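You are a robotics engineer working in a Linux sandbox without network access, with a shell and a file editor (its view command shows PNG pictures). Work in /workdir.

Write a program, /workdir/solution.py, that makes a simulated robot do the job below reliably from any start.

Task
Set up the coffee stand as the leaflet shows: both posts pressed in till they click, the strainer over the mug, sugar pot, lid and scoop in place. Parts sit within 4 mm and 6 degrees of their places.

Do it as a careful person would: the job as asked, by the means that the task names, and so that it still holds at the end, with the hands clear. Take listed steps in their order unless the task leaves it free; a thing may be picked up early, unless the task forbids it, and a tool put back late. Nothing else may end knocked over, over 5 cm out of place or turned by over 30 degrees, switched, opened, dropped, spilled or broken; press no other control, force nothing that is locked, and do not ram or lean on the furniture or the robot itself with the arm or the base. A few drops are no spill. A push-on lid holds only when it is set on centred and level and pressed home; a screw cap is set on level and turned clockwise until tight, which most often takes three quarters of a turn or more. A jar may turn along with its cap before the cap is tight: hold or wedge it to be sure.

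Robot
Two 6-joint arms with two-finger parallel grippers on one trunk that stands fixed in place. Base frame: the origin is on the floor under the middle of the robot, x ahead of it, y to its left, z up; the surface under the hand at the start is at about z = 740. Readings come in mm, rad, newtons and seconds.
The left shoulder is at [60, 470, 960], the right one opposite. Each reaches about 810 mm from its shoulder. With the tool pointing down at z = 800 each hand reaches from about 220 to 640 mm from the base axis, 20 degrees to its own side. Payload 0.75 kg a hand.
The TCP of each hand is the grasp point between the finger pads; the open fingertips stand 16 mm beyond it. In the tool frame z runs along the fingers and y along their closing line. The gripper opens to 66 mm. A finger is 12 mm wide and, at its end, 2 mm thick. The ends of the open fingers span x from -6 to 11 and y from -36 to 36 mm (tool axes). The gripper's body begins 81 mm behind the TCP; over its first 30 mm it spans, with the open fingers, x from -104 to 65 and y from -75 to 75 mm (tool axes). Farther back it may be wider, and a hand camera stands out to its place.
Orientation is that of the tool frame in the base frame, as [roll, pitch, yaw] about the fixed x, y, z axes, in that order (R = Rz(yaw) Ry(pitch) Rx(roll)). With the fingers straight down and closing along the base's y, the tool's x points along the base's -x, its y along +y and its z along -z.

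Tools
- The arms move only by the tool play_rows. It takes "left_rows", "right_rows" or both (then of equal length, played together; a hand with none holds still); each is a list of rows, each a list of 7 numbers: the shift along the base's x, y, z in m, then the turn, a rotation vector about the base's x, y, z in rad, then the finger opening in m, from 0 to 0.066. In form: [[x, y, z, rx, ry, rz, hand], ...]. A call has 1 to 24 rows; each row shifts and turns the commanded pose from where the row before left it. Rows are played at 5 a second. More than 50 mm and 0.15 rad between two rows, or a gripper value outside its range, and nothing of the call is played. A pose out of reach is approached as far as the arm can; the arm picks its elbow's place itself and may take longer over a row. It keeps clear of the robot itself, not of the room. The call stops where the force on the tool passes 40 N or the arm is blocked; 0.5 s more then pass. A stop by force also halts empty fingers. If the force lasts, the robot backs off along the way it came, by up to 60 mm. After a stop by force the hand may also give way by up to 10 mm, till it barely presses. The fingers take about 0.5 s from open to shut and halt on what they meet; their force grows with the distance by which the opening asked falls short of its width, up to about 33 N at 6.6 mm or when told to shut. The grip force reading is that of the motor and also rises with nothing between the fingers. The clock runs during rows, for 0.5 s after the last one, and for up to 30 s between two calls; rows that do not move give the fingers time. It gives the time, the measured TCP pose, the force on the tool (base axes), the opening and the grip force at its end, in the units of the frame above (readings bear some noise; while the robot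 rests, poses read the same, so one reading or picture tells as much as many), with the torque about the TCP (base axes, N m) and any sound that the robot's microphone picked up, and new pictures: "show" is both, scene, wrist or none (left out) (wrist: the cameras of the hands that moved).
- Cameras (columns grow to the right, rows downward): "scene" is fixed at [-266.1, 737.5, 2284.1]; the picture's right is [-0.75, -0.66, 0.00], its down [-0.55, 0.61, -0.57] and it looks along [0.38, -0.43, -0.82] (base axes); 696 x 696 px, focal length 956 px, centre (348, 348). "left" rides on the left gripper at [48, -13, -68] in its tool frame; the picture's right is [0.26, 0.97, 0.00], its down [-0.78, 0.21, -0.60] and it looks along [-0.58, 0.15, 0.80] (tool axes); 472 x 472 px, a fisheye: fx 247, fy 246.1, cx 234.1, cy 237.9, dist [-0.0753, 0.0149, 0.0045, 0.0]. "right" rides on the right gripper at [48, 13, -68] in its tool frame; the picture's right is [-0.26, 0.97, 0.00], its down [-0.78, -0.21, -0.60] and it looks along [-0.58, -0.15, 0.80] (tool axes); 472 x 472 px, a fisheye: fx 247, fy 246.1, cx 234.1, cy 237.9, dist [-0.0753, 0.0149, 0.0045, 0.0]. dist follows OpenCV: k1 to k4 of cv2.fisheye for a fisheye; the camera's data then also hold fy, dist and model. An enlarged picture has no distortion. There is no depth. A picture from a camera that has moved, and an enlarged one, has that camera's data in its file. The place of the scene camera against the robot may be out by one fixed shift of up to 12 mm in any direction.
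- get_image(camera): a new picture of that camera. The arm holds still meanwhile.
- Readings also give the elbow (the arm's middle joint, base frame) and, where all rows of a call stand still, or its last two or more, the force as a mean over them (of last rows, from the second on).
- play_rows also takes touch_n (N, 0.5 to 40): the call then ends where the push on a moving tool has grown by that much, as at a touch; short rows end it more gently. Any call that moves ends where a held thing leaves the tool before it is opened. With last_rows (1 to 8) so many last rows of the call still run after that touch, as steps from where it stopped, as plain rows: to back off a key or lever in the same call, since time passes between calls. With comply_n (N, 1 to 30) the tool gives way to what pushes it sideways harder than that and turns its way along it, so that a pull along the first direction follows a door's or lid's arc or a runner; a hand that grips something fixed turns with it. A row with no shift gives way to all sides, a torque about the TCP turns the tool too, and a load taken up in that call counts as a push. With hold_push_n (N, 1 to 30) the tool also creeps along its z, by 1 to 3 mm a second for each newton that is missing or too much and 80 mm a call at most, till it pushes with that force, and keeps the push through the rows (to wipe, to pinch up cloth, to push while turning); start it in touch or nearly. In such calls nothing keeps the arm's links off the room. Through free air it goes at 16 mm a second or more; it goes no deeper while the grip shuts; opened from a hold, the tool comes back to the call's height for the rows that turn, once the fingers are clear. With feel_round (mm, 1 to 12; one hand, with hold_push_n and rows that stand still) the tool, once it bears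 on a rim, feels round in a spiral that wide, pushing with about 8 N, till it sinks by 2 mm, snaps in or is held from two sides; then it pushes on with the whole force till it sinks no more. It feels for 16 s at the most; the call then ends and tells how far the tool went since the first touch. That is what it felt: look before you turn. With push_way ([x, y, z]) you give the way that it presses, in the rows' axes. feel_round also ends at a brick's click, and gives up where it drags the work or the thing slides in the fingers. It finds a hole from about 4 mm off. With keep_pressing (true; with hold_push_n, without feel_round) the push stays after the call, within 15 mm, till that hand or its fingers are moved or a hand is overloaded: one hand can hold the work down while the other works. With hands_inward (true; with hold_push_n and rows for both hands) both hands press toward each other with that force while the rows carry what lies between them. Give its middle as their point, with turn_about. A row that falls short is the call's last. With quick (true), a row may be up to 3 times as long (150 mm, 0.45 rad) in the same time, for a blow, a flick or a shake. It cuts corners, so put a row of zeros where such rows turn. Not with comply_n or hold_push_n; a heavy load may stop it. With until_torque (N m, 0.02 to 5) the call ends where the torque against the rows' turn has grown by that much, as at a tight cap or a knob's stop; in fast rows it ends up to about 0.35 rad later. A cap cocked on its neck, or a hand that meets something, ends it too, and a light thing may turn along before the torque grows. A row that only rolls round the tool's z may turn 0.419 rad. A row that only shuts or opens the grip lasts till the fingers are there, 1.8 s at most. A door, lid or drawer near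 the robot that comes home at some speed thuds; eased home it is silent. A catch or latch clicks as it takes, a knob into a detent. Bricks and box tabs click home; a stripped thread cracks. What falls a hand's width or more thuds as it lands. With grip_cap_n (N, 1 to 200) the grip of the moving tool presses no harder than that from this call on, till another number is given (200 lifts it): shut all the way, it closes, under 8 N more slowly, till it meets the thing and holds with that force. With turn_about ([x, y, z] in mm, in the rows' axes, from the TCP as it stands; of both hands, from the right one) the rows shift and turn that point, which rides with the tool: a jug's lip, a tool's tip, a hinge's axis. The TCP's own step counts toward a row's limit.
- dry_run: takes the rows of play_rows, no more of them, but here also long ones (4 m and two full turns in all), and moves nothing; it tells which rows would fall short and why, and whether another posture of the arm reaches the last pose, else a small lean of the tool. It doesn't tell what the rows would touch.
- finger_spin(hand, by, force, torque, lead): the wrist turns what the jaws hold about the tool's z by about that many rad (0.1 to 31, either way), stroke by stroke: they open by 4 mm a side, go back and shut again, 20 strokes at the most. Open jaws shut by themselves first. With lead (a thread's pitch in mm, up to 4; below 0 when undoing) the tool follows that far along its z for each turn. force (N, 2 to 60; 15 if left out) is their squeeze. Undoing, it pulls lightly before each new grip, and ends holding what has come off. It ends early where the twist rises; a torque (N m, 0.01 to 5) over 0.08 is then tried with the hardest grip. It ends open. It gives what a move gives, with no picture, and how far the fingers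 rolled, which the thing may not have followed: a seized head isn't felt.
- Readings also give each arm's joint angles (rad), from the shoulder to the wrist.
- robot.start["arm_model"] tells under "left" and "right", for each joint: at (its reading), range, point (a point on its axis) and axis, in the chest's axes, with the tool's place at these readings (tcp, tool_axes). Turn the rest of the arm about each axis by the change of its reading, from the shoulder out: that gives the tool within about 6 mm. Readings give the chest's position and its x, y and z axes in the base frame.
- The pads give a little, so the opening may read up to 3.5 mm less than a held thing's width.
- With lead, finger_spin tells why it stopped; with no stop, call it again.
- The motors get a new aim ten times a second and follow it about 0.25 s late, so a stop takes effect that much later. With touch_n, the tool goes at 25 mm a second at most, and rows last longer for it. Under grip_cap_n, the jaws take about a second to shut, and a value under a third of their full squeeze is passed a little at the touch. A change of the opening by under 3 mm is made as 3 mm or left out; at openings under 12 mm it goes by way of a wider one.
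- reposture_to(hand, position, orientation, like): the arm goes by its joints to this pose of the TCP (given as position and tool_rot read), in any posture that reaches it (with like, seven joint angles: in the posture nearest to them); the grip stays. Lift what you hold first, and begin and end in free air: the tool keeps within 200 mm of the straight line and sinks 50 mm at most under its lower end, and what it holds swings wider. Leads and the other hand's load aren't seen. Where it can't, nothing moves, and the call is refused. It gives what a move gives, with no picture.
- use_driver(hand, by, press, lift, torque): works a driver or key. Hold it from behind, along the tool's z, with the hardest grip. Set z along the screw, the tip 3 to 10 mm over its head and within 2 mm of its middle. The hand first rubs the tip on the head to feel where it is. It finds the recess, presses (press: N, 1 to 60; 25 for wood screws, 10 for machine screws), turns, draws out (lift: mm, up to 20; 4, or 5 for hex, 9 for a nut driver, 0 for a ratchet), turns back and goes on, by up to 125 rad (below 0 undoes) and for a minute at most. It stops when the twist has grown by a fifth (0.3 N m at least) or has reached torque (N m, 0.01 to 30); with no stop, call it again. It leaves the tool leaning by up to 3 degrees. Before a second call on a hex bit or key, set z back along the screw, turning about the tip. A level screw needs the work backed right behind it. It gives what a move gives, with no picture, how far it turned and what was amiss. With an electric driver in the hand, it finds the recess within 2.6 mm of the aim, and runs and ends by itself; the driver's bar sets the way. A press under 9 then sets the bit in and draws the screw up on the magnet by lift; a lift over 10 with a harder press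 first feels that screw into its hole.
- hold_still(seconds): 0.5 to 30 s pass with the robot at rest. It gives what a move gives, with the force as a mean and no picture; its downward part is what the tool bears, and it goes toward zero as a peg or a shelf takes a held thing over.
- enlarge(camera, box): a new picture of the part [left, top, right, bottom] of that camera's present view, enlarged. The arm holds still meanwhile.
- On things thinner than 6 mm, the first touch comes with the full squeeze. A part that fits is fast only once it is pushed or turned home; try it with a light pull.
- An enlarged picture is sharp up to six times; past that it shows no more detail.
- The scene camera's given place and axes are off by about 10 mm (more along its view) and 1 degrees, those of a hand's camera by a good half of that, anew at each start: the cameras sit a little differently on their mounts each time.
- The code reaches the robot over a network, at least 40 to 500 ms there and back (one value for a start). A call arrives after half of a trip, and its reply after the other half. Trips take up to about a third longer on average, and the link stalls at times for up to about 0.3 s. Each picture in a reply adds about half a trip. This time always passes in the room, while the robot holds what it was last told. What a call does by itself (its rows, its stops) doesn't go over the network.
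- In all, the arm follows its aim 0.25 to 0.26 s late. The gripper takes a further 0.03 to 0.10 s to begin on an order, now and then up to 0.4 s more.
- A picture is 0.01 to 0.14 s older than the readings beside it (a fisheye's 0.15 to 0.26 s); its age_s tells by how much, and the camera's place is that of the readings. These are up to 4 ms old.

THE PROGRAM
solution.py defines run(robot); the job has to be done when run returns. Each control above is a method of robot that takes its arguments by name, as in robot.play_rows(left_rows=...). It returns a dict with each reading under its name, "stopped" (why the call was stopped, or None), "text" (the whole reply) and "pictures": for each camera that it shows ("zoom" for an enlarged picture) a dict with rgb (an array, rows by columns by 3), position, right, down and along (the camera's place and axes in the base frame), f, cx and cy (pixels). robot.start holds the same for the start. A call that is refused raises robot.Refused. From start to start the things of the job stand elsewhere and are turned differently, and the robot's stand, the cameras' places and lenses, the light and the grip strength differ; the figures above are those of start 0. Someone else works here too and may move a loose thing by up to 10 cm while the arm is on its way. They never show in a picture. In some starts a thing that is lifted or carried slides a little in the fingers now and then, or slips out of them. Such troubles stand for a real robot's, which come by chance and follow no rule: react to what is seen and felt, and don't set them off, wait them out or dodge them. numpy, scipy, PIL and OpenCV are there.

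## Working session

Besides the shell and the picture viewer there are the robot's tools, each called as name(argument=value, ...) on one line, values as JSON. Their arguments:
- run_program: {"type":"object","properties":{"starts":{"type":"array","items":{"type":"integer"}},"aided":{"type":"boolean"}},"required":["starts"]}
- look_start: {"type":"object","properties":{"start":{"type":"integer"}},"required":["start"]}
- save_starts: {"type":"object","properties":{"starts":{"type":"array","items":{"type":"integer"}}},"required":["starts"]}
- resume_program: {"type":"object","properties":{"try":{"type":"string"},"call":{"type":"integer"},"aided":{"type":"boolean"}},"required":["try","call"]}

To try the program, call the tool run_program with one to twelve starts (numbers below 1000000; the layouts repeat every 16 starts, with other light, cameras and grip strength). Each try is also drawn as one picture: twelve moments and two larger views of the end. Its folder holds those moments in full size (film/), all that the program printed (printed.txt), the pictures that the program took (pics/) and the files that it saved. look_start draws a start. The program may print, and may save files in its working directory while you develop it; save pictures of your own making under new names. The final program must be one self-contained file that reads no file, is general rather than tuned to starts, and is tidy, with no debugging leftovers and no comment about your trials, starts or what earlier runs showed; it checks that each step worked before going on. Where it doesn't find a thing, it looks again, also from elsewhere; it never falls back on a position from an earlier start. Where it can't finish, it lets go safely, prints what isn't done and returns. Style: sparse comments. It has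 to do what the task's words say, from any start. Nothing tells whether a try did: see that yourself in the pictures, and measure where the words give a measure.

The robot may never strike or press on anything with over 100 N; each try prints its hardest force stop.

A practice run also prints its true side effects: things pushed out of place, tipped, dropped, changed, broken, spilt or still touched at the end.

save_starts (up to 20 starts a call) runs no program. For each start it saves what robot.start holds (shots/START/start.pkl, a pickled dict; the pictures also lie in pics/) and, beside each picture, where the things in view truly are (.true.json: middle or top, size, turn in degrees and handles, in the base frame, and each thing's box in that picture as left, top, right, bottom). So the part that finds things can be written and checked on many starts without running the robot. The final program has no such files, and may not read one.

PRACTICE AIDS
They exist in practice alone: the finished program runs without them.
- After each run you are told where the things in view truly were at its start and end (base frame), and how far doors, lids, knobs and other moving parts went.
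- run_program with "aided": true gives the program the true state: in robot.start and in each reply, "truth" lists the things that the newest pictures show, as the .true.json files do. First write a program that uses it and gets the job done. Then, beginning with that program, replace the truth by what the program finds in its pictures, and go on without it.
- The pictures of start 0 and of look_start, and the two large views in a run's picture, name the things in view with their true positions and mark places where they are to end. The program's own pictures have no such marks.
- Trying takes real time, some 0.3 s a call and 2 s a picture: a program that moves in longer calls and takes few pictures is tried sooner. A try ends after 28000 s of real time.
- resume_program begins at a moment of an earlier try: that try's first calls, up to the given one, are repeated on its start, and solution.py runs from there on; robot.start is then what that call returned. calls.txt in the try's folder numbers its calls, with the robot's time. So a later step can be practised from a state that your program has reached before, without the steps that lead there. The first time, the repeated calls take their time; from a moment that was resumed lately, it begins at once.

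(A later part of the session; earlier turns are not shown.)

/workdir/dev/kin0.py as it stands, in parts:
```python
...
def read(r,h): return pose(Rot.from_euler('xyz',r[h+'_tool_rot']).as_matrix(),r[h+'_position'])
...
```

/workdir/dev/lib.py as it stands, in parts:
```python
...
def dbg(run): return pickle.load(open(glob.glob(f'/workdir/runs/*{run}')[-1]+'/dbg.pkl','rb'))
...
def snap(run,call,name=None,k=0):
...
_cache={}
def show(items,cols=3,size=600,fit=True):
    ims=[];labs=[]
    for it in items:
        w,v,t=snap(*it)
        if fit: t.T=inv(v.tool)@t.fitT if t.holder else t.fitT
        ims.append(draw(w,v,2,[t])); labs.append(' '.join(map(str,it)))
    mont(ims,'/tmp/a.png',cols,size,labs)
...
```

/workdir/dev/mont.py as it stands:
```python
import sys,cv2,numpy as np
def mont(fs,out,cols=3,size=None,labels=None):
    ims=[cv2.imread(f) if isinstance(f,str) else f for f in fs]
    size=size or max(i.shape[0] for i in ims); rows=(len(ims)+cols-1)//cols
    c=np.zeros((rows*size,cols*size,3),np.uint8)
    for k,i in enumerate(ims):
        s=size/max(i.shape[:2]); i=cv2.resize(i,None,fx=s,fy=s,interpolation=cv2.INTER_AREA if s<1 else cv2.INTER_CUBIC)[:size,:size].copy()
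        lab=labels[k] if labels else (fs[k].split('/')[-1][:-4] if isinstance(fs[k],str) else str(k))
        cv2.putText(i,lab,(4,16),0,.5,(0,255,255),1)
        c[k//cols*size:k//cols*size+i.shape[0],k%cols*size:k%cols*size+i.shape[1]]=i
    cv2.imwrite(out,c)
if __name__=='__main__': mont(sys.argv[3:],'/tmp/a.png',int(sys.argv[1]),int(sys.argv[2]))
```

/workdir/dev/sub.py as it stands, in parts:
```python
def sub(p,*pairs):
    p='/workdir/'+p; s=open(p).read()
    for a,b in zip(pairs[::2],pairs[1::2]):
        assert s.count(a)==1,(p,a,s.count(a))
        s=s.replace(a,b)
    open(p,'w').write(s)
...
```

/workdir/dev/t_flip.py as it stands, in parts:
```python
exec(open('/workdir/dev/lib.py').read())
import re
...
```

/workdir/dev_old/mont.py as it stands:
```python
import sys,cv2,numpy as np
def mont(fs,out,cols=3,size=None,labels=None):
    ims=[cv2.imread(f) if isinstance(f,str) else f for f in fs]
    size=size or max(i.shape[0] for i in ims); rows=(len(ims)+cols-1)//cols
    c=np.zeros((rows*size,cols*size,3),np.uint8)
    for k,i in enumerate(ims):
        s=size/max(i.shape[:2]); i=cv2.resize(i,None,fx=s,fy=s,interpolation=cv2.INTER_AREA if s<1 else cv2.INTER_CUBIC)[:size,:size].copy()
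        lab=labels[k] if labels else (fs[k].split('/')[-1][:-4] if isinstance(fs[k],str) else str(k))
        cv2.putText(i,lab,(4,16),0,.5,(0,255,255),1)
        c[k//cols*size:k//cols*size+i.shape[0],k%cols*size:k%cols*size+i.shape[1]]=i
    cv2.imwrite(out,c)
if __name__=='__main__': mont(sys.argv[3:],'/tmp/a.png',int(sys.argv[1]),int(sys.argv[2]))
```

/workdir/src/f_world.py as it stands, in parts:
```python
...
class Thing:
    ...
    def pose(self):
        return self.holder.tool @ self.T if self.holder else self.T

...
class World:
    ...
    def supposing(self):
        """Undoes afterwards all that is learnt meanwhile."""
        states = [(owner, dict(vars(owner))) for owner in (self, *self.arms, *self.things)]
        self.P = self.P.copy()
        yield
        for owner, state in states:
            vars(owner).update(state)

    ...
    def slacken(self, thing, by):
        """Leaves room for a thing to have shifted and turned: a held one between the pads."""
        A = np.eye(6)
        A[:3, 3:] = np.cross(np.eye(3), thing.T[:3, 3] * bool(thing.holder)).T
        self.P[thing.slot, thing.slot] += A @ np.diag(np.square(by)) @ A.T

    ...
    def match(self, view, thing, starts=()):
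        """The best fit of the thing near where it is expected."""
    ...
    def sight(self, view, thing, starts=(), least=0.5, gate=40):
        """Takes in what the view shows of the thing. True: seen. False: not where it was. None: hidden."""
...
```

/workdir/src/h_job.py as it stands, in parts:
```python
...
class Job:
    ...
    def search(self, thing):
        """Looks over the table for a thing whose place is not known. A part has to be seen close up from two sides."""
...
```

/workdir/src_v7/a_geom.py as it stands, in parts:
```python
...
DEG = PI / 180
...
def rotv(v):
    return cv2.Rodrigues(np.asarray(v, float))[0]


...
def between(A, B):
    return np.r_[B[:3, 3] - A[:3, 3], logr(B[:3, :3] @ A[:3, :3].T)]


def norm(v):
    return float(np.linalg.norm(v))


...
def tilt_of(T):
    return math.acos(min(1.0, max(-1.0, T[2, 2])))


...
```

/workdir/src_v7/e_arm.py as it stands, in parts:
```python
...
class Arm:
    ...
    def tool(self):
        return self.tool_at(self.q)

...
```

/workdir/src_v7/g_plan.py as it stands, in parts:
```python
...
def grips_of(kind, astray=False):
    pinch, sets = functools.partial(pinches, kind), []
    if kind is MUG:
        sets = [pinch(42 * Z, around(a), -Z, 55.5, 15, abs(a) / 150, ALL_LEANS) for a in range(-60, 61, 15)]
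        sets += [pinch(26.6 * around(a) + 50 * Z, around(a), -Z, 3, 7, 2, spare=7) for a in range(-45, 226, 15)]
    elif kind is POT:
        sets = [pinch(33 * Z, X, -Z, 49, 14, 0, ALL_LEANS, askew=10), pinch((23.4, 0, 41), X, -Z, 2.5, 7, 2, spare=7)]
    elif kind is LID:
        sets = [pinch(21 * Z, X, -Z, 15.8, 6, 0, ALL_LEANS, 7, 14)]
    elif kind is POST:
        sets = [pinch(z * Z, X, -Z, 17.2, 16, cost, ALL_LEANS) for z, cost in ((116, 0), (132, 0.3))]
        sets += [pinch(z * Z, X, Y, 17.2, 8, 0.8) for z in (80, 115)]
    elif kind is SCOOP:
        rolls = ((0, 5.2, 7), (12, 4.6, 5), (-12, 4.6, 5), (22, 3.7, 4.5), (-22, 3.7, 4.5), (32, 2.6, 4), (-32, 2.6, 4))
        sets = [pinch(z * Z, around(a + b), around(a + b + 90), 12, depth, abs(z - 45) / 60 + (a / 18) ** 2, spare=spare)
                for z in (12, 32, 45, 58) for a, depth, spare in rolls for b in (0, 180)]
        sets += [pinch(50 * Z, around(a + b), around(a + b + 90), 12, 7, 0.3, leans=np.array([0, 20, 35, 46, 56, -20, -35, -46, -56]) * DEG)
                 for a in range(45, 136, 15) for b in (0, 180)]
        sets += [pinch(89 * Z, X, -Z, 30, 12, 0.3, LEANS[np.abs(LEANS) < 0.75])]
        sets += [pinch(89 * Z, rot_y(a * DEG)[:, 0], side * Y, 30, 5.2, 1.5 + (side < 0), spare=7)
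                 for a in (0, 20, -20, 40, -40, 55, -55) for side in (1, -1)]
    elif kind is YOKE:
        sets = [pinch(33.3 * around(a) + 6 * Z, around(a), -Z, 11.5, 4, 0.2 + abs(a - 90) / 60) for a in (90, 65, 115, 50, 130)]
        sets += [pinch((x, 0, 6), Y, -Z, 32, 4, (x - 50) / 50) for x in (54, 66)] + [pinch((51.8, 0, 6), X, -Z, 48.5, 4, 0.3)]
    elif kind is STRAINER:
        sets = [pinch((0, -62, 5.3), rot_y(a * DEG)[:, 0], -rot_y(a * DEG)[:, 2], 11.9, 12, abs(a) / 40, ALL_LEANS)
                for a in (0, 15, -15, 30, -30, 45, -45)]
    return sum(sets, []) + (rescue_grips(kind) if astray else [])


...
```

```bash
cd /workdir && export OMP_NUM_THREADS=1 OPENBLAS_NUM_THREADS=1 && python3 - <<'E'
exec(open('dev/sub.py').read())
sub('src/g_plan.py','1.5 + (side < 0), spare=7','1.5 if side > 0 else 9, spare=7')
exec(open('dev/lib.py').read())
S=dbg('019_start77')
print([(s[0],s[1]) for s in S['snaps'] if 360<s[0]<420])
show([('019_start77',376,'scoop'),('019_start77',390,'scoop')],2,700)
E
python3 dev/log.py 019_start77 770 900 2 | cut -c1-220
```

```text
[(361, 'scoop'), (366, 'scoop'), (371, 'scoop'), (375, 'scoop'), (375, 'base'), (376, 'scoop'), (376, 'scoop'), (376, 'scoop'), (376, 'base'), (382, 'scoop'), (382, 'base'), (385, 'scoop'), (385, 'base'), (390, 'scoop'), (390, 'base'), (393, 'scoop'), (393, 'base'), (397, 'scoop'), (397, 'base'), (400, 'scoop'), (400, 'base'), (404, 'scoop'), (404, 'base'), (407, 'scoop'), (407, 'base'), (411, 'scoop'), (411, 'base'), (414, 'scoop'), (414, 'base'), (417, 'scoop'), (417, 'base')]
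 772.5 #358 see base p358 True q0.91 c119 d[2.7 -1.3 1.9][-0.1 -0.3 0.6] err[2.7 -1.3 0.1] true[591.0, 184.0, 752.0] yaw-93/-93 tilt0/0 
 772.5 #358 see mug p358 True q0.64 c174 d[0.2 -0.8 -0.1][-0.3 0 0.2] err[2.2 -1.9 0] true[583.0, 219.0, 786.0] yaw-93/-93 tilt0/0 
 772.5 #358 see lid p358 True q0.94 c39 d[-0.1 0 -0][-0.1 0 -0] err[1.8 -1.3 0] true[572.0, 105.0, 811.0] yaw-99/-23 tilt0/0 
 772.5 #358 see yoke p358 True q0.92 c100 d[-0.1 0.1 -0.3][0 0 0] err[2.8 -0.9 -0.8] true[309.0, 121.0, 746.0] yaw103/102 tilt0/1 
 772.5 #359 see scoop p359 True q0.83 c109 d[-0.5 -1.5 -0.7][-1.3 0.3 -0.4] err[2.6 -2 0.7] true[596.0, 277.0, 800.0] yaw163/163 tilt0/0 
 775.9 #361 see scoop p361 True q0.88 c137 d[-0.3 0 -0.9][-0.1 -0.1 -0.1] err[2.4 -2 0.4] true[596.0, 277.0, 800.0] yaw163/162 tilt0/0 
 783.4 #364 settle [0 -0.3 -1][-0.5 -1 -1.9] f[15.3 -0.7 -1.6] 
 787.2 #366 see scoop p366 True q0.61 c130 d[0.2 0.4 -0][0.1 -0.3 0] err[2.3 -1.7 0.4] true[596.0, 277.0, 800.0] yaw163/162 tilt0/0 
 790.3 #367 settle [0 -0.6 -0.4][-0.1 -0.6 -1] f[-12.1 1.1 1.1] 
 792.3 #368 at [-0.7 1.6 -0.7] [-6.3 1 1.5] 
 794.3 #369 grip 0 -> 25.8 f[-2.8 0.7 2.5] 
 796.9 #371 see scoop* p371 True q0.61 c110 d[-0.6 0 -0.2][0.2 0.3 0.1] err[2.2 -1.4 -0.3] true[597.0, 274.0, 831.0] yaw163/163 tilt0/0 
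 796.9 #371 PLAN scoop left cost0.6 w30 gc0.0 lean41>41 to base[625.3 95.7 747.9] 
 812.6 #375 see scoop* p375 True q0.60 c47 d[-0.2 0 0.1][0 -0.1 -0.1] err[2.3 3.4 -3.6] true[619.0, 97.0, 858.0] yaw-98/-96 tilt8/2 
 812.6 #375 see base p375 True q0.96 c40 d[-0.6 1 -0.6][0.2 0.1 0.1] err[2.8 -1.5 -0.1] true[591.0, 184.0, 752.0] yaw-93/-93 tilt0/0 
 812.6 #376 see scoop* p376 False q0.34 c120 d[0 0 0][0 0 0] err[2.4 2.7 -2.9] true[619.0, 97.0, 858.0] yaw-98/-96 tilt8/2 
 812.6 #376 see scoop* p376 False q0.47 c111 d[0 0 0][0 0 0] err[2.4 2.7 -2.9] true[619.0, 97.0, 858.0] yaw-98/-96 tilt8/2 
 812.6 #376 see scoop* p376 True q0.56 c120 d[-0.7 0.9 2.3][0.7 -0.3 -2.8] err[1.4 2.9 -0.6] true[619.0, 97.0, 858.0] yaw-98/-99 tilt8/2 
 812.6 #376 see base p376 True q0.98 c39 d[-0.3 0.3 -0.4][0 0 -0] err[2.6 -1.4 -0.1] true[591.0, 184.0, 752.0] yaw-93/-93 tilt0/0 
 825.4 #381 settle [0.8 1 -0.3][-2.2 -1 4.6] f[-9 8.1 0.6] 
 825.4 #382 see scoop* p382 True q0.69 c122 d[-0.1 0 -0.1][0 0.1 -0] err[2.1 2.7 -0] true[623.0, 90.0, 825.0] yaw-97/-98 tilt7/2 
 825.4 #382 see base p382 True q0.99 c51 d[0 -0.3 -0.5][0.1 0 0] err[2.7 -1.6 -0.2] true[591.0, 184.0, 752.0] yaw-93/-93 tilt0/0 
 828.4 #383 stair 5.4 [-0.3 1.6] 
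 830.2 #384 stair 3.2 [0.4 -0.7] 
 830.2 #385 see scoop* p385 True q0.64 c124 d[-0.1 0 -0][0 0 0] err[2.1 2.5 0.2] true[625.0, 90.0, 819.0] yaw-98/-98 tilt6/3 
 830.2 #385 see base p385 True q1.00 c53 d[0.1 0 0][0 0 -0] err[2.8 -1.7 -0.1] true[591.0, 184.0, 752.0] yaw-93/-93 tilt0/0 
 833.0 #386 stair 1.4 [-0.2 -1.4] 
 835.2 #387 entry 1.2 [2 -1.1] [-2.8 1.5 4.2] 
 839.8 #389 settle [-0.2 0.6 0.4][0.1 0 0.1] f[10.3 -9.2 -1.9] 
 839.8 #390 see scoop* p390 True q0.59 c121 d[-0.4 0 -0][0 0.2 -0.1] err[2.2 2.9 0.4] true[623.0, 92.0, 824.0] yaw-93/-93 tilt9/0 
 839.8 #390 see base p390 True q0.98 c59 d[0 -0.4 -0][0 0 -0] err[2.8 -2.1 -0.1] true[591.0, 184.0, 752.0] yaw-93/-93 tilt0/0 
 842.6 #391 stair 9.3 [1.1 -0.6] 
 844.9 #392 stair 3.8 [0.6 0.5] 
 844.9 #393 see scoop* p393 True q0.63 c116 d[-0.6 0 -0][0 0.3 -0.1] err[1.7 3.2 0.6] true[624.0, 93.0, 819.0] yaw-93/-93 tilt9/1 
 844.9 #393 see base p393 True q0.99 c60 d[0 0.3 -0.1][0 0 0] err[2.8 -1.7 -0.1] true[591.0, 184.0, 752.0] yaw-93/-93 tilt0/0 
 848.2 #394 entry 0.9 [0.8 -0.4] [-8.8 8.5 4.6] 
 852.4 #396 settle [0.2 0.5 0.7][0 -0.2 0.5] f[7.4 -6.3 -2.6] 
 852.4 #397 see scoop* p397 True q0.59 c111 d[-0.4 0 -0][0 0.3 -0] err[3 3.4 0.2] true[622.0, 93.0, 824.0] yaw-93/-94 tilt9/0 
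 852.4 #397 see base p397 True q0.99 c49 d[-0.1 0 0.1][0 0 0] err[2.7 -1.7 -0] true[591.0, 184.0, 752.0] yaw-93/-93 tilt0/0 
 855.4 #398 stair 3.6 [-0.8 0.8] 
 857.2 #399 stair 3.4 [-0.4 1.2] 
 857.2 #400 see scoop* p400 True q0.64 c110 d[-0.6 0 -0][0 0.4 -0] err[2 3.3 0.2] true[623.0, 94.0, 819.0] yaw-93/-94 tilt9/1 
 857.2 #400 see base p400 True q1.00 c49 d[0 0 0][0 0 -0] err[2.7 -1.7 -0] true[591.0, 184.0, 752.0] yaw-93/-93 tilt0/0 
 860.0 #401 stair 1.3 [0.3 -0] 
 862.2 #402 entry 0.6 [0.8 1.4] [-8.1 7 4.7] 
 864.5 #403 settle [-0.3 -1.6 0.3][0 -0.8 0.5] f[10.2 -8.8 -2.3] 
 864.5 #404 see scoop* p404 True q0.62 c110 d[-0.4 0 -0][0 0.2 -0] err[2.4 3.1 1] true[624.0, 93.0, 824.0] yaw-93/-94 tilt9/1 
 864.5 #404 see base p404 True q0.98 c59 d[0.1 0 -0.1][0.1 0 -0.1] err[2.8 -1.7 -0.1] true[591.0, 184.0, 752.0] yaw-93/-93 tilt0/0 
 867.6 #405 stair 5.4 [-0.7 1.3] 
 869.4 #406 stair 2.5 [-0.3 0.6] 
 869.4 #407 see scoop* p407 True q0.64 c109 d[-0.3 0 0][0 0.2 -0] err[2.5 3 -0.1] true[624.0, 91.0, 818.0] yaw-93/-94 tilt9/1 
 869.4 #407 see base p407 True q1.00 c57 d[-0.1 -0.1 -0.1][0 0 0] err[2.7 -1.9 -0.1] true[591.0, 184.0, 752.0] yaw-93/-93 tilt0/0 
 872.4 #408 entry 0.7 [2.5 -3.1] [-5.9 5.1 4.6] 
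 876.3 #410 settle [0.4 -1 0.6][0 0.1 0.2] f[10 -8.8 -2] 
 876.3 #411 see scoop* p411 True q0.62 c111 d[-0.4 0 -0][0 0.3 -0] err[2.7 2.9 0.5] true[623.0, 94.0, 824.0] yaw-93/-93 tilt9/0 
 876.3 #411 see base p411 True q1.00 c55 d[-0.1 0 0][0.1 0 -0.1] err[2.7 -1.9 -0.1] true[591.0, 184.0, 752.0] yaw-93/-93 tilt0/0 
 879.2 #412 stair 4.0 [-0.3 0.1] 
 881.0 #413 stair 4.0 [-0.1 0.1] 
 881.0 #414 see scoop* p414 True q0.62 c108 d[-0.4 0 -0][0 0.2 -0] err[2.5 3.1 0.5] true[624.0, 93.0, 819.0] yaw-93/-93 tilt9/0 
 881.0 #414 see base p414 True q0.99 c59 d[0.2 0.1 -0][0 0 0] err[2.9 -1.8 -0.1] true[591.0, 184.0, 752.0] yaw-93/-93 tilt0/0 
 883.9 #415 entry 0.8 [1.7 0.4] [-8 6.2 4.6] 
 886.1 #416 settle [-2.2 -0.7 -0.4][0.1 -0.1 0.2] f[9.8 -8.6 -2.6] 
 886.1 #417 see scoop* p417 True q0.65 c107 d[-0.4 0 -0][0 0.3 -0] err[2.2 2.7 0.9] true[624.0, 93.0, 824.0] yaw-93/-93 tilt9/0 
 886.1 #417 see base p417 True q0.98 c59 d[-0.1 0 -0][-0.1 0 0] err[2.8 -1.8 -0.1] true[591.0, 184.0, 752.0] yaw-93/-93 tilt0/0 
 889.0 #418 stair 1.5 [-1.7 1.8] 
 890.9 #419 stair 3.4 [0.7 -1] 
 890.9 #420 see scoop* p420 True q0.69 c109 d[-0.6 -0.1 -0][-0.1 0.4 -0.1] err[3.1 2.7 0.4] true[622.0, 91.0, 819.0] yaw-93/-94 tilt9/1 
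 890.9 #420 see base p420 True q0.98 c57 d[0.2 0 -0][0.1 0 0] err[3 -1.8 -0.1] true[591.0, 184.0, 752.0] yaw-93/-93 tilt0/0 
 893.5 #421 stair 3.4 [0.6 -0.7] 
 895.8 #422 entry 0.7 [1.3 -0.5] [-8.7 7.3 4.6] 
```

View /tmp/a.png

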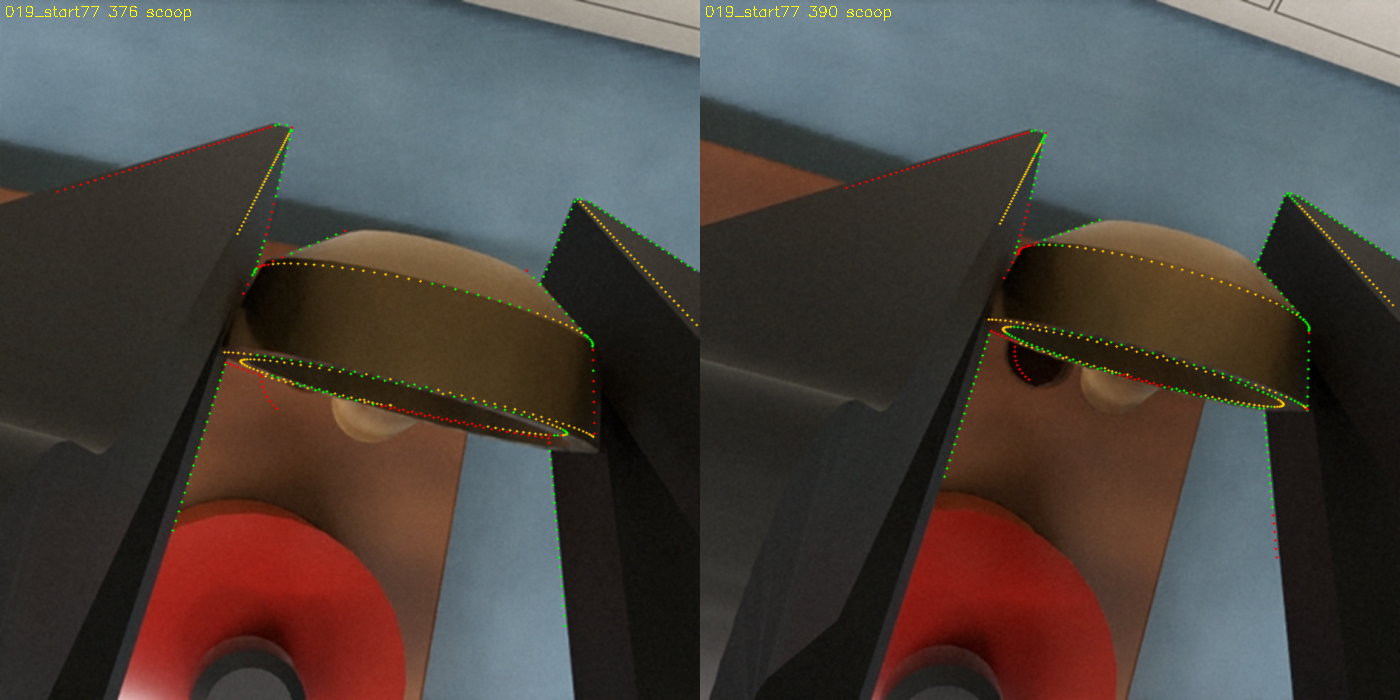

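```bash
cd /workdir && cat dev/dbg.py; cat dev/t_flip.py; cat src/c_parts.py; ls runs | tail -40
```

```text
# ======== debugging wrapper
import pickle, time as _time, traceback
np.set_printoptions(suppress=True, linewidth=250, precision=1)
_S = dict(clock=0.0, calls=0, snaps=[], truth={}, pic=None, replies=[])
_NAMES={'stand base':'base','coffee scoop':'scoop','enamel mug':'mug','sugar pot':'pot','sugar pot lid':'lid','ring yoke':'yoke','flannel strainer':'strainer','turned post':'post','strainer beaker':'beaker','yoke rest':'rest','peg block':'block'}
def note(*a):
    line = ' '.join((f'{x:.1f}' if isinstance(x, float) else str(x)).replace('\n', ' | ') for x in a)
    with open('log.txt', 'a') as f: f.write(f"{_S['clock']:6.1f} #{_S['calls']} {line}\n")
    if line.startswith('====='): print(f"{_S['clock']:.0f}", line[6:], end='; ')
class _Robot:
    def __init__(s, r): s._r = r; s.start = r.start; s.Refused = r.Refused
    def __getattr__(s, n):
        f = getattr(s._r, n)
        def g(**k):
            try: rep = f(**k)
            except Exception as e:
                note('REFUSED', n, e); raise
            if _S['calls'] > globals().get('MAXCALLS', 1100): raise RuntimeError('too many calls')
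            _S['calls'] += 1; _S['clock'] = rep.get('clock', _S['clock'])
            if rep.get('truth'): _S['truth'] = rep['truth']
            if rep.get('stopped'): note('STOP', n, rep['stopped'])
            for l in rep['text'].split('\n'):
                if any(x in l for x in ('sound', 'heard', 'thud', 'click', 'reach')): note('TEXT', l[:200])
            _S['replies'].append((n, k, {a: b for a, b in rep.items() if a != 'pictures'}, {c: {a: b for a, b in p.items() if a != 'rgb'} for c, p in (rep.get('pictures') or {}).items()}))
            return rep
        return g
_view_init = View.__init__
def _vi(s, p, a):
    _view_init(s, p, a); s.call = _S['calls']; s.truth = _S['truth']
View.__init__ = _vi
def _state(w):
    return dict(P=w.P.astype(np.float32), arms=[(a.offsets.copy(), a.camera.copy(), a.white, a.q.copy(), a.opening, a.grip) for a in w.arms],
                things={t.name: (t.T, t.rest, t.holder and t.holder.side, t.support and t.support.name, t.seat, t.depth) for t in w.things})
def _err(view, t):
    c = [x for x in view.truth if _NAMES.get(x['name']) == t.name.split('_')[0]]
    if not c or t.T is None: return ''
    m = apply(t.pose, {'mug': (0, -10, 28), 'strainer': (0, -24, -24)}.get(t.name, t.kind.mid)); x = min(c, key=lambda x: norm(m - x['centre']))
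    return f"err{m - x['centre']} true{x['centre']} yaw{x['yaw']:.0f}/{yaw_of(t.pose) / DEG:.0f} tilt{x['tilt']}/{tilt_of(t.pose) / DEG:.0f}"
_sight = World.sight
def _si(w, view, t, *a, **k):
    st = _state(w); A = inv(view.arm.tool_at(view.q)) @ t.T if not t.holder else t.T
    r = _sight(w, view, t, *a, **k)
    B = inv(view.arm.tool_at(view.q)) @ t.T if not t.holder else t.T; d = between(A, B); R = view.tool[:3, :3]
    _S['snaps'].append((view.call, t.name, view.arm.side, view.q, view.opening, view.f, view.centre, st, t.fit.T, r))
    note(f"   see {t.name}{'*' * bool(t.holder)} p{view.call} {r} q{t.fit.quality:.2f} c{t.fit.cover:.0f} d{R @ d[:3]}{R @ d[3:] / DEG}", _err(view, t))
    return r
World.sight = _si
_consider = Inquiry.consider
def _co(q, views, close):
    t0 = _time.process_time(); t = q.thing
    _S.setdefault('inq', []).append(dict(name=t.name, state=_state(q.world), close=close, guess=q.guess, last=t.last and t.last.T, truth=views[0].truth,
        spots=[(s.T, s.support.name, s.depth) for s in q.spots], views=[(v.call, v.arm.side, v.q, v.opening, v.f, v.centre) for v in views]))
    r = _consider(q, views, close)
    tr = [(x['centre'], x['tilt']) for x in views[0].truth if _NAMES.get(x['name']) == t.name.split('_')[0]]
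    note(f"  INQ{len(_S['inq']) - 1} {t.name} {'close' if close else 'wide'} p{views[0].call}", *[f"{m:.2f}{np.round(v, 2).tolist()}{apply(g[0], t.kind.mid).round()}t{tilt_of(g[0]) / DEG:.0f}" for m, v, g in q.results[:2]], 'true', tr, f'[{_time.process_time() - t0:.0f}s]')
    return r
Inquiry.consider = _co
def _wrap(cls, name, fmt):
    f = getattr(cls, name)
    def g(*a, **k):
        t = _time.process_time(); r = f(*a, **k); note(fmt(r, *a, **k), f'[{_time.process_time() - t:.1f}s]'); return r
    setattr(cls, name, g)
_wrap(World, 'find', lambda r, w, t, *a, **k: f"  find {t.name} {r}")
_wrap(Job, 'plan', lambda r, j, t, *a, **k: f"PLAN {t.name} " + ('none' if not r else f"{r.arm.side} cost{r.cost:.1f} w{r.grip.width} gc{r.grip.cost:.1f} lean{math.acos(-r.pick[2, 2]) / DEG:.0f}>{math.acos(-r.drop[2, 2]) / DEG:.0f} to {r.spot.support and r.spot.support.name}{r.spot.T[:3, 3]}"))
for _n in ('make_room', 'rake', 'open_route'): _wrap(Job, _n, lambda r, j, t, _n=_n: f'REMEDY {_n} {t.name} {r}')
_wrap(Arm, 'settle', lambda r, a, T, p=(0, 0, 0), *x, **k: f"  settle {apply(T, p) - apply(a.tool, p)}{between(a.tool, T)[3:] / DEG} f{a.force}")
_wrap(Arm, 'set_grip', lambda r, a, o, *x, **k: f"  grip {o} -> {a.opening:.1f} f{a.force}")
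_run = run
def run(robot):
    _S['start'] = {a: ({c: {x: y for x, y in p.items() if x != 'rgb'} for c, p in b.items()} if a == 'pictures' else b) for a, b in robot.start.items()}
    try: _run(_Robot(robot))
    except Exception: note(traceback.format_exc()); print(traceback.format_exc()[-600:])
    finally: pickle.dump(_S, open('dbg.pkl', 'wb'))
exec(open('/workdir/dev/lib.py').read())
import re
runs=[r.split('/')[-1] for r in sorted(glob.glob('/workdir/runs/01[2-9]_start*')+glob.glob('/workdir/runs/02*_start*')) if os.path.isdir(r) and os.path.exists(r+'/dbg.pkl')]
out=[]
for run in eval(sys.argv[1]):
    S=load(run)[1]; lab={}
    for l in open(f'/workdir/runs/{run}/log.txt'):
        m=re.search(r'see scoop(\*?) p(\d+) (\w+) q([\d.]+) c(\d+).*yaw(-?\d+)/(-?\d+) tilt(\d+)/',l)
        if m and m[3]=='True' and int(m[5])>55: lab.setdefault(int(m[2]),(m[1],abs(wrap((int(m[6])-int(m[7]))*DEG))>PI/2,int(m[8])))
    calls=sorted(lab); free=[c for c in calls if not lab[c][0]][:9]; held=[c for c in calls if lab[c][0]][::5][:3]
    for call in free+held:
        try: w,v,t=snap(run,call,'scoop')
        except Exception as e: continue
        t.T=inv(v.tool)@t.fitT if t.holder else t.fitT; res=[]
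        for flip in (lab[call][1],not lab[call][1]):
            with w.supposing():
                if flip: t.T=t.T@pose(rot_z(PI)); t.rest=None if t.rest is None else t.rest@pose(rot_z(PI))
                w.slacken(t,(2,2,2,.04,.04,.04)); f=w.match(v,t); res+=[f.quality,f.cover]
        print(run,call,'held' if lab[call][0] else 'free','tilt',lab[call][2],'right %.2f %3.0f wrong %.2f %3.0f'%tuple(res),'d %.2f'%(res[0]-res[2]),'miss %.0f %.0f'%((1-res[0])*res[1],(1-res[2])*res[3]),'WAS WRONG'*lab[call][1],flush=True)
    _cache.clear()


# ---------------------------------------------------------------- the parts

TABLE_Z = 740.0
FEET, BASE_TOP, RECESS, PEG, SCOOP_HOLE = 3.0, 24.0, 6.0, 14.0, 16.0
MUG_SPOT, POT_SPOT, SCOOP_SPOT, POST_SPOTS = (-35, 0), (80, -18), (85, 36), ((-93, 0), (23, 0))
POT_TOP, LID_PLUG, SHOULDER, YOKE_TOP, BEAKER_TOP, BLOCK_TOP = 46.0, 5.9, 144.0, 12.0, 80.0, 22.0
BLOCK_SPOTS, SOCK = (-60, 0, 60), 60.0


def tipped(tilt, way=90):
    return rot_z(way * DEG) @ rot_y(tilt * DEG)[:, 2]


class Kind:
    """A shape with its main paint and its symmetry about z (0: round).

    Given by the axis that points up are its rests on the table, the further ones in which a fall may leave it,
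    and the brinks from which it topples into a better one."""

    def __init__(self, shape, paint, fold, rests=(Z,), falls=(), brinks=(), step=5.0, handle=False):
        self.shape, self.paint, self.fold, self.handle = shape, paint, fold, shape[1:] if handle else []
        self.cloud = np.vstack([apply(part.at, part.surface(step)) for part in shape])
        self.mid = (self.cloud.min(0) + self.cloud.max(0)) / 2
        self.radius = np.linalg.norm(self.cloud - self.mid, axis=1).max()
        self.hull = self.cloud[ConvexHull(self.cloud).vertices]
        self.rests, self.falls, self.brinks = ([self.laid(unit(up)) for up in ups] for ups in (rests, falls, brinks))
        self.leanings = [self.laid(tipped(tilt, way)) for tilt in range(15, 180, 30)
                         for way in range(0, 360 // fold if fold else 1, 90 if abs(tilt - 90) > 60 else 60)]

    def laid(self, up):
        return pose(turn_between(up, Z), (0, 0, TABLE_Z - (self.hull @ up).min()))

    def yaws(self, rest, step):
        """The turns on the table, step degrees apart, that differ from each other."""
        alike = self.fold == 0 and abs(rest[2, 2]) > 0.99
        return np.arange(0, step if alike else 360 // max(1, self.fold), step) * DEG


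def base_shape():
    holes = [(*MUG_SPOT, 28.7, BASE_TOP - RECESS), (*POT_SPOT, 25.3, BASE_TOP - RECESS),
             (*SCOOP_SPOT, 6.5, BASE_TOP - SCOOP_HOLE)] + [(*spot, 6.35, BASE_TOP - PEG) for spot in POST_SPOTS]
    return box(-118, 118, -56, 56, FEET, BASE_TOP, WOOD, holes) + box(-5, 5, 35, 40, 0, FEET, BLACK)


def mug_shape():
    wall = [(0, 0), (26, 0), (27.4, 1.3), (27.4, 53.8), (28.1, 55), (27.3, 56), (25.7, 56), (24.9, 55), (25.9, 53.8),
            (25.9, 3), (0, 3)]
    handle = [(0, -27.4, 17.5), (0, -44, 22.6), (0, -44, 43.2), (0, -39.3, 47.9), (0, -27.4, 47.9)]
    return ([Lathe(wall, [WHITE] * 3 + [NAVY, NAVY, WHITE, NAVY, NAVY, SHADE, SHADE])]
            + [rod(a, b, 2.7, NAVY) for a, b in zip(handle, handle[1:])])


def yoke_shape():
    ring = Lathe([(27.7, 0.4), (38.9, 0.4), (38.9, 11.7), (29.1, 12), (27.65, 10.8), (27.7, 0.4)], WOOD, plain=(5,))
    return ([ring] + box(33, 76, -16, 16, 0.7, 11.7, WOOD, [(58, 0, 5.9, -9)])
            + box(-76, -33, -16, 16, 0.7, 11.7, WOOD, [(-58, 0, 5.9, -9)]))


BASE = Kind(base_shape(), WOOD, 1)
MUG = Kind(mug_shape(), SHADE, 1, falls=[(0.82, 0.57, 0.01), (-0.82, 0.57, 0.01), -Z], handle=True)
POT = Kind([Lathe([(0, 0), (24.05, 0), (24.5, POT_TOP), (22.4, POT_TOP), (22.25, 29), (0, 29)], [RED] * 4 + [WHITE])],
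           RED, 0, falls=[Y, -Z])
LID = Kind([Lathe([(0, 0), (17.8, 0), (17.8, LID_PLUG), (25, LID_PLUG), (25, 7.85), (8, 14), (8, 23.9), (6, 26), (0, 26)],
                  [RED] * 5 + [BLACK] * 3)], RED, 0, falls=[tipped(136)], brinks=[tipped(35), tipped(55)], step=4.0)
SCOOP = Kind([Lathe([(0, 0), (4.1, 0), (6, 2), (6, 76), (0, 76)], PINE),
              Lathe([(0, -6), (7.3, -5.7), (13.45, -1), (15, 6), (12.9, 6), (11, 0), (0, -4)], PINE,
                    pose(rotv(X * PI / 2), (0, 0, 89)), plain=(1,))],
             PINE, 1, [Y, -Y], step=4.0)
POST = Kind([Lathe([(0, 0), (6, 0), (6, PEG), (11, PEG), (11, 21.8), (7.9, 25.9), (10.2, 32.7), (8.3, 39.7),
                    (8.8, SHOULDER), (4.9, SHOULDER), (4.9, 155), (3.3, 158), (0, 158)], WOOD)],
            WOOD, 0, [], [(0, 1, -0.018)], step=4.0)
YOKE = Kind(yoke_shape(), WOOD, 2, step=4.0)
STRAINER = Kind([Lathe([(0, -60), (5, -59), (19, -25), (24, 0), (34, 0), (34, 1.6), (33.5, 2.6), (23.7, 2.6), (18, -25),
                        (0, -58)], PINE, plain=(1, 2, 8)), rod((0, -45, 5.3), (0, -81.6, 5.3), 5.95, WOOD, ())],
                PINE, 1, [], [(0.83, 0.34, 0.44), (-0.83, 0.34, 0.44), (0, -0.11, -0.99)],
                [tipped(tilt, way) for tilt in (55, 72) for way in range(0, 360, 30)], step=4.0, handle=True)
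BEAKER = Kind([Lathe([(0, 0), (32, 0), (32, BEAKER_TOP), (30, BEAKER_TOP), (30, 2), (0, 2)], STEEL)], STEEL, 0, step=7.0)
BLOCK = Kind(box(-90, 90, -30, 30, 0, BLOCK_TOP, PINE, [(x, 0, 6.8, 8) for x in BLOCK_SPOTS]), PINE, 2, step=7.0)
REST = Kind(box(-51, -39.4, -30, 30, 0, 12, PINE) + box(39.4, 51, -30, 30, 0, 12, PINE)
            + box(-39.4, 39.4, -8, 8, 0, 5.2, PINE), PINE, 2, step=4.0)
LEAFLET = Kind([Block([(x, y, z) for x, z in ((-130, 0), (0, 266), (130, 0)) for y in (-210, 210)], WHITE)], WHITE, 2,
               step=18.0)
PLATFORM = Kind(box(120, 200, -640, 640, 760, 840, BLACK), BLACK, 2, step=18.0)

TIP, FINGER = 16.0, 90.0
HAND_BOXES = np.array([[[-26, -77, -98], [26, 77, -72]], [[-116, -24, -138], [22, 24, -93]],
                       [[20, -25, -96], [67, 25, -68]], [[-38, -38, -222], [38, 38, -130]]], float)


def finger_corners(opening, side, near, far):
    return [(x, side * (opening / 2 + y), TIP - d) for d in (near, far)
            for x in (7.9 + 0.214 * d, -2.2 - 0.342 * d) for y in (0.09 * d - 0.14, 0.82 + 0.406 * d)]


@functools.lru_cache(64)
def fingers(opening, near=0, far=FINGER):
    return [Block(finger_corners(opening, side, near, far), BLACK) for side in (1, -1)]


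def finger_gap(P, opening):
    """About how far points, given in the tool frame, lie outside the fingers."""
    x, y, d = P[:, 0], np.abs(P[:, 1]) - opening / 2, TIP - P[:, 2]
    across = np.maximum(np.maximum(x - 7.9 - 0.214 * d - 0.3 * np.maximum(d - 35, 0), -2.2 - 0.342 * d - x) * 0.95, np.abs(x) - 31)
    through = np.maximum(np.maximum(np.minimum(0.09 * d, 4) - y, (y - 0.82 - 0.406 * d) * 0.93), y - 29)
    return outside(np.stack([across, through, np.maximum(-d, d - FINGER)], -1))


def body_gap(P):
    return outside(np.maximum(HAND_BOXES[:, 0] - P[:, None], P[:, None] - HAND_BOXES[:, 1])).min(1)


def outside(excess):
    return np.linalg.norm(np.maximum(excess, 0), axis=-1) + np.minimum(excess.max(-1), 0)
015_start0
015_start6
015_start7
015_start9
016_start10
016_start11
016_start13
016_start14
017_start32
017_start33
017_start34
017_start35
017_start36
017_start37
017_start38
017_start39
017_start40
017_start41
017_start42
017_start43
018_start48
018_start53
018_start54
018_start55
018_start57
018_start58
018_start59
018_start61
019_start65
019_start66
019_start67
019_start68
019_start70
019_start71
019_start72
019_start74
019_start76
019_start77
019_start78
019_start79
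```

```bash
cd /workdir && export OMP_NUM_THREADS=1 OPENBLAS_NUM_THREADS=1 && cat > /tmp/held.py <<'E'
import re,glob,collections,numpy as np
Q=collections.defaultdict(list)
for f in sorted(glob.glob('/workdir/runs/01[89]_start*/log.txt')):
    last={}
    for l in open(f):
        m=re.search(r'see (\w+)\* p(\d+) (\w+) q([\d.]+) c(\d+).*tilt(\d+)/(\d+)',l)
        if m: last[(m[1],int(m[2]))]=(m[3],float(m[4]),int(m[5]),int(m[6]),int(m[7]))
    for (n,p),v in last.items(): Q[n.split('_')[0]].append((f.split('/')[-2],p)+v)
for n,v in Q.items():
    q=np.array([x[3] for x in v]); d=np.array([abs(x[5]-x[6]) for x in v])
    print(n,len(v),np.percentile(q,[5,25,50,75]).round(2),'tilt err>=4:',(d>=4).sum(),'results',collections.Counter(x[2] for x in v))
    by=collections.defaultdict(list)
    for x in v:
        if abs(x[5]-x[6])>=4: by[x[0]].append(x)
    for r,xs in by.items(): print('    ',r,len(xs),[(x[1],x[3],x[5],x[6]) for x in xs[:4]])
E
python3 /tmp/held.py
```

```text
mug 144 [0.75 0.8  0.82 0.85] tilt err>=4: 0 results Counter({'True': 144})
pot 142 [0.74 0.84 0.88 0.91] tilt err>=4: 0 results Counter({'True': 142})
lid 134 [0.81 0.87 0.9  0.92] tilt err>=4: 0 results Counter({'True': 134})
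scoop 318 [0.65 0.76 0.87 0.94] tilt err>=4: 102 results Counter({'True': 318})
     018_start54 1 [(173, 0.78, 4, 0)]
     019_start70 22 [(185, 0.86, 18, 5), (186, 0.82, 18, 6), (188, 0.77, 13, 1), (191, 0.82, 13, 1)]
     019_start74 2 [(166, 0.82, 4, 0), (169, 0.86, 5, 1)]
     019_start77 77 [(375, 0.6, 8, 2), (376, 0.56, 8, 2), (382, 0.69, 7, 2), (390, 0.59, 9, 0)]
post 310 [0.7  0.86 0.9  0.94] tilt err>=4: 0 results Counter({'True': 309, 'None': 1})
yoke 262 [0.55 0.75 0.91 0.94] tilt err>=4: 3 results Counter({'True': 259, 'False': 3})
     018_start55 3 [(410, 0.63, 6, 1), (691, 0.6, 7, 1), (759, 0.55, 4, 0)]
strainer 214 [0.51 0.71 0.85 0.9 ] tilt err>=4: 13 results Counter({'True': 203, 'False': 11})
     018_start55 1 [(299, 0.48, 15, 0)]
     018_start61 3 [(436, 0.63, 5, 1), (439, 0.69, 5, 0), (445, 0.61, 5, 0)]
     019_start68 4 [(344, 0.65, 1, 5), (345, 0.48, 1, 5), (347, 0.47, 5, 0), (349, 0.49, 4, 0)]
     019_start70 5 [(427, 0.83, 0, 5), (428, 0.77, 0, 7), (430, 0.71, 7, 1), (432, 0.73, 8, 0)]
```

```bash
cd /workdir && export OMP_NUM_THREADS=1 OPENBLAS_NUM_THREADS=1 && sed -n 120,200p dev/lib.py; cat > dev/t_swing.py <<'E'
exec(open('/workdir/dev/lib.py').read())
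import re
def swing(w,view,thing):
    with w.supposing():
        w.slacken(thing,(1,1,1,.1,.1,.1))
        return w.match(view,thing,[view.tool@pose(rotv(a*axis))@thing.T for axis in (X,Y,Z) for a in (-.25,-.12,.12,.25)]+[view.tool@thing.T])
for run in sys.argv[1:]:
    last={}; cnt={}
    for l in open(f'/workdir/runs/{run}/log.txt'):
        m=re.search(r'see (\w+)\* p(\d+) (\w+) q([\d.]+) c(\d+).*tilt(\d+)/(\d+)',l)
        if m: last[(m[1],int(m[2]))]=(m[3],float(m[4]),int(m[5]),int(m[6]),int(m[7]))
    for (n,p),x in last.items():
        if x[1]>=.8 and abs(x[3]-x[4])<4: continue
        cnt[n]=cnt.get(n,0)+1
        if cnt[n]>5: continue
        w,v,t=snap(run,p,n,-1)
        w.sight(v,t); q0=t.quality; c0=t.fit.cover; t0=time.process_time(); f=swing(w,v,t)
        print(run,p,n,f'q {q0:.2f}/{c0:.0f} -> {f.quality:.2f}/{f.cover:.0f}  true {x[3]} was {tilt_of(v.tool@t.T)/DEG:.0f} now {tilt_of(f.T)/DEG:.0f}  turn {norm(between(v.tool@t.T,f.T)[3:])/DEG:.1f} [{time.process_time()-t0:.1f}s]','BAD'*(abs(x[3]-x[4])>=4),flush=True)
    _cache.clear()
E
(python3 dev/t_swing.py 019_start77 019_start74 019_start68 019_start65 019_start66 019_start67 018_start55 > /tmp/s0 2>&1 &  python3 dev/t_swing.py 019_start70 018_start54 018_start61 019_start71 019_start72 019_start76 019_start78 > /tmp/s1 2>&1; wait); cat /tmp/s0 /tmp/s1 | awk '{split($5,a,"/");split($7,b,"/"); if (b[1]-a[1]>0.04 || /BAD/) print}'; cat /tmp/s0 /tmp/s1 | wc -l
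```

```text
        if h: t.holder.held=t
    return w
def load(run):
    run=glob.glob(f'/workdir/runs/*{run}')[-1]
    if run not in _cache: _cache[run]=pickle.load(open(run+'/dbg.pkl','rb'))
    return run,_cache[run]
def oldview(w,run,call,side,q,op,f,c):
    run,S=load(run); a=w.arms[side=='right']; keep=a.q,a.opening; a.q,a.opening=q,op
    v=View(dict(f=f,cx=c[0],cy=c[1],rgb=cv2.imread(sorted(glob.glob(f'{run}/pics/*_zoom.png'),key=lambda f:int(f.split('/')[-1].split('_')[0]))[sum(x[0]=='enlarge' for x in S['replies'][:call])-1])[:,:,::-1].copy()),a); a.q,a.opening=keep
    return v
def inq(run,k):
    r=load(run)[1]['inq'][k]; w=restore(r['state']); t=getattr(w,r['name']); t.last=r['last'] is not None and Spot(r['last']) or None; t.astray=True
    q=Inquiry(w,t,[Spot(inv(getattr(w,n).T)@T,getattr(w,n),d) for T,n,d in r['spots']]); q.guess=r['guess']
    q.truth=[x for x in r['truth'] if NAMES.get(x['name'])==t.name.split('_')[0]]
    return q,[oldview(w,run,*v) for v in r['views']],r['close']
def showguess(q,views,T):
    q.world.put(q.thing,T); ims=[draw(q.world,v,2,[q.thing]) for v in views]; q.thing.T=None; return ims
019_start77 375 scoop q 0.60/47 -> 0.77/46  true 8 was 2 now 2  turn 3.2 [0.6s] BAD
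019_start77 376 scoop q 0.56/120 -> 0.62/78  true 8 was 2 now 8  turn 9.9 [0.9s] BAD
019_start77 382 scoop q 0.69/122 -> 0.71/121  true 7 was 2 now 1  turn 1.4 [1.7s] BAD
019_start77 744 post_a q 0.75/46 -> 0.87/46  true 0 was 1 now 0  turn 9.7 [1.0s] 
019_start77 754 post_a q 0.70/35 -> 0.76/30  true 2 was 1 now 5  turn 5.8 [0.6s] 
019_start77 757 post_a q 0.63/30 -> 0.74/27  true 2 was 1 now 5  turn 5.8 [0.7s] 
019_start74 166 scoop q 0.82/51 -> 0.94/57  true 4 was 0 now 4  turn 4.3 [0.5s] BAD
019_start74 169 scoop q 0.86/55 -> 0.95/57  true 5 was 1 now 5  turn 3.8 [0.7s] BAD
019_start68 344 strainer q 0.65/81 -> 0.65/80  true 1 was 5 now 5  turn 0.2 [0.7s] BAD
019_start68 345 strainer q 0.48/198 -> 0.53/144  true 1 was 5 now 0  turn 6.2 [1.2s] BAD
019_start68 347 strainer q 0.47/192 -> 0.54/162  true 5 was 0 now 8  turn 8.6 [1.2s] BAD
019_start68 349 strainer q 0.49/128 -> 0.74/113  true 4 was 0 now 7  turn 7.5 [1.2s] BAD
019_start66 299 strainer q 0.67/76 -> 0.75/58  true 3 was 0 now 3  turn 3.0 [1.1s] 
019_start66 301 strainer q 0.73/71 -> 0.84/52  true 2 was 0 now 2  turn 1.4 [1.5s] 
018_start55 244 strainer q 0.42/230 -> 0.48/206  true 0 was 3 now 2  turn 4.1 [1.3s] 
018_start55 248 strainer q 0.46/216 -> 0.54/196  true 3 was 0 now 4  turn 3.8 [1.2s] 
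018_start55 374 yoke q 0.57/400 -> 0.90/218  true 0 was 0 now 0  turn 0.2 [1.7s] 
018_start55 376 yoke q 0.54/162 -> 0.99/59  true 0 was 0 now 0  turn 0.4 [1.0s] 
018_start55 382 yoke q 0.80/205 -> 0.95/197  true 1 was 1 now 0  turn 0.2 [1.9s] 
018_start55 388 yoke q 0.67/332 -> 0.96/199  true 1 was 1 now 1  turn 0.3 [2.0s] 
019_start70 185 scoop q 0.86/67 -> 0.85/71  true 18 was 5 now 11  turn 6.4 [0.7s] BAD
019_start70 186 scoop q 0.82/53 -> 0.82/52  true 18 was 6 now 7  turn 1.8 [0.7s] BAD
019_start70 188 scoop q 0.77/42 -> 0.82/42  true 13 was 1 now 2  turn 1.5 [0.6s] BAD
019_start70 191 scoop q 0.82/55 -> 0.86/54  true 13 was 1 now 8  turn 7.6 [0.6s] BAD
019_start70 196 scoop q 0.78/43 -> 0.81/42  true 15 was 1 now 4  turn 2.9 [0.5s] BAD
019_start70 427 strainer q 0.83/58 -> 0.82/61  true 0 was 5 now 8  turn 4.0 [0.9s] BAD
019_start70 428 strainer q 0.77/115 -> 0.72/110  true 0 was 7 now 8  turn 1.1 [1.4s] BAD
019_start70 430 strainer q 0.71/113 -> 0.73/110  true 7 was 1 now 3  turn 2.3 [1.0s] BAD
019_start70 432 strainer q 0.73/110 -> 0.77/107  true 8 was 0 now 3  turn 2.7 [1.8s] BAD
019_start70 435 strainer q 0.73/110 -> 0.77/109  true 8 was 0 now 2  turn 2.6 [1.2s] BAD
018_start54 173 scoop q 0.78/32 -> 0.80/32  true 4 was 0 now 2  turn 2.2 [0.5s] BAD
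018_start54 420 strainer q 0.67/71 -> 0.79/73  true 0 was 0 now 7  turn 7.0 [0.7s] 
018_start54 425 strainer q 0.56/120 -> 0.65/103  true 0 was 0 now 4  turn 4.2 [1.3s] 
018_start61 425 strainer q 0.53/206 -> 0.59/207  true 0 was 3 now 0  turn 2.5 [1.4s] 
018_start61 427 strainer q 0.79/71 -> 0.84/69  true 3 was 0 now 2  turn 1.9 [0.7s] 
018_start61 436 strainer q 0.62/112 -> 0.70/107  true 5 was 1 now 4  turn 4.2 [1.7s] BAD
019_start71 290 strainer q 0.54/161 -> 0.62/158  true 0 was 1 now 4  turn 4.6 [1.6s] 
019_start71 293 strainer q 0.54/158 -> 0.61/157  true 1 was 0 now 4  turn 4.5 [1.2s] 
019_start71 295 strainer q 0.73/83 -> 0.82/88  true 1 was 1 now 3  turn 2.9 [1.3s] 
019_start72 82 pot q 0.79/80 -> 0.84/70  true 1 was 0 now 1  turn 8.3 [0.9s] 
019_start72 150 post_a q 0.70/94 -> 0.77/95  true 1 was 1 now 1  turn 0.9 [1.5s] 
019_start72 154 post_a q 0.71/95 -> 0.75/97  true 1 was 0 now 1  turn 0.5 [1.4s] 
019_start76 358 strainer q 0.73/66 -> 0.77/69  true 3 was 2 now 3  turn 2.1 [0.9s] 
019_start78 247 post_a q 0.74/42 -> 0.85/38  true 1 was 1 now 2  turn 2.3 [0.7s] 
019_start78 448 strainer q 0.68/139 -> 0.76/135  true 3 was 0 now 4  turn 5.0 [1.3s] 
019_start78 453 strainer q 0.71/64 -> 0.83/63  true 3 was 0 now 5  turn 5.5 [1.2s] 
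128
```

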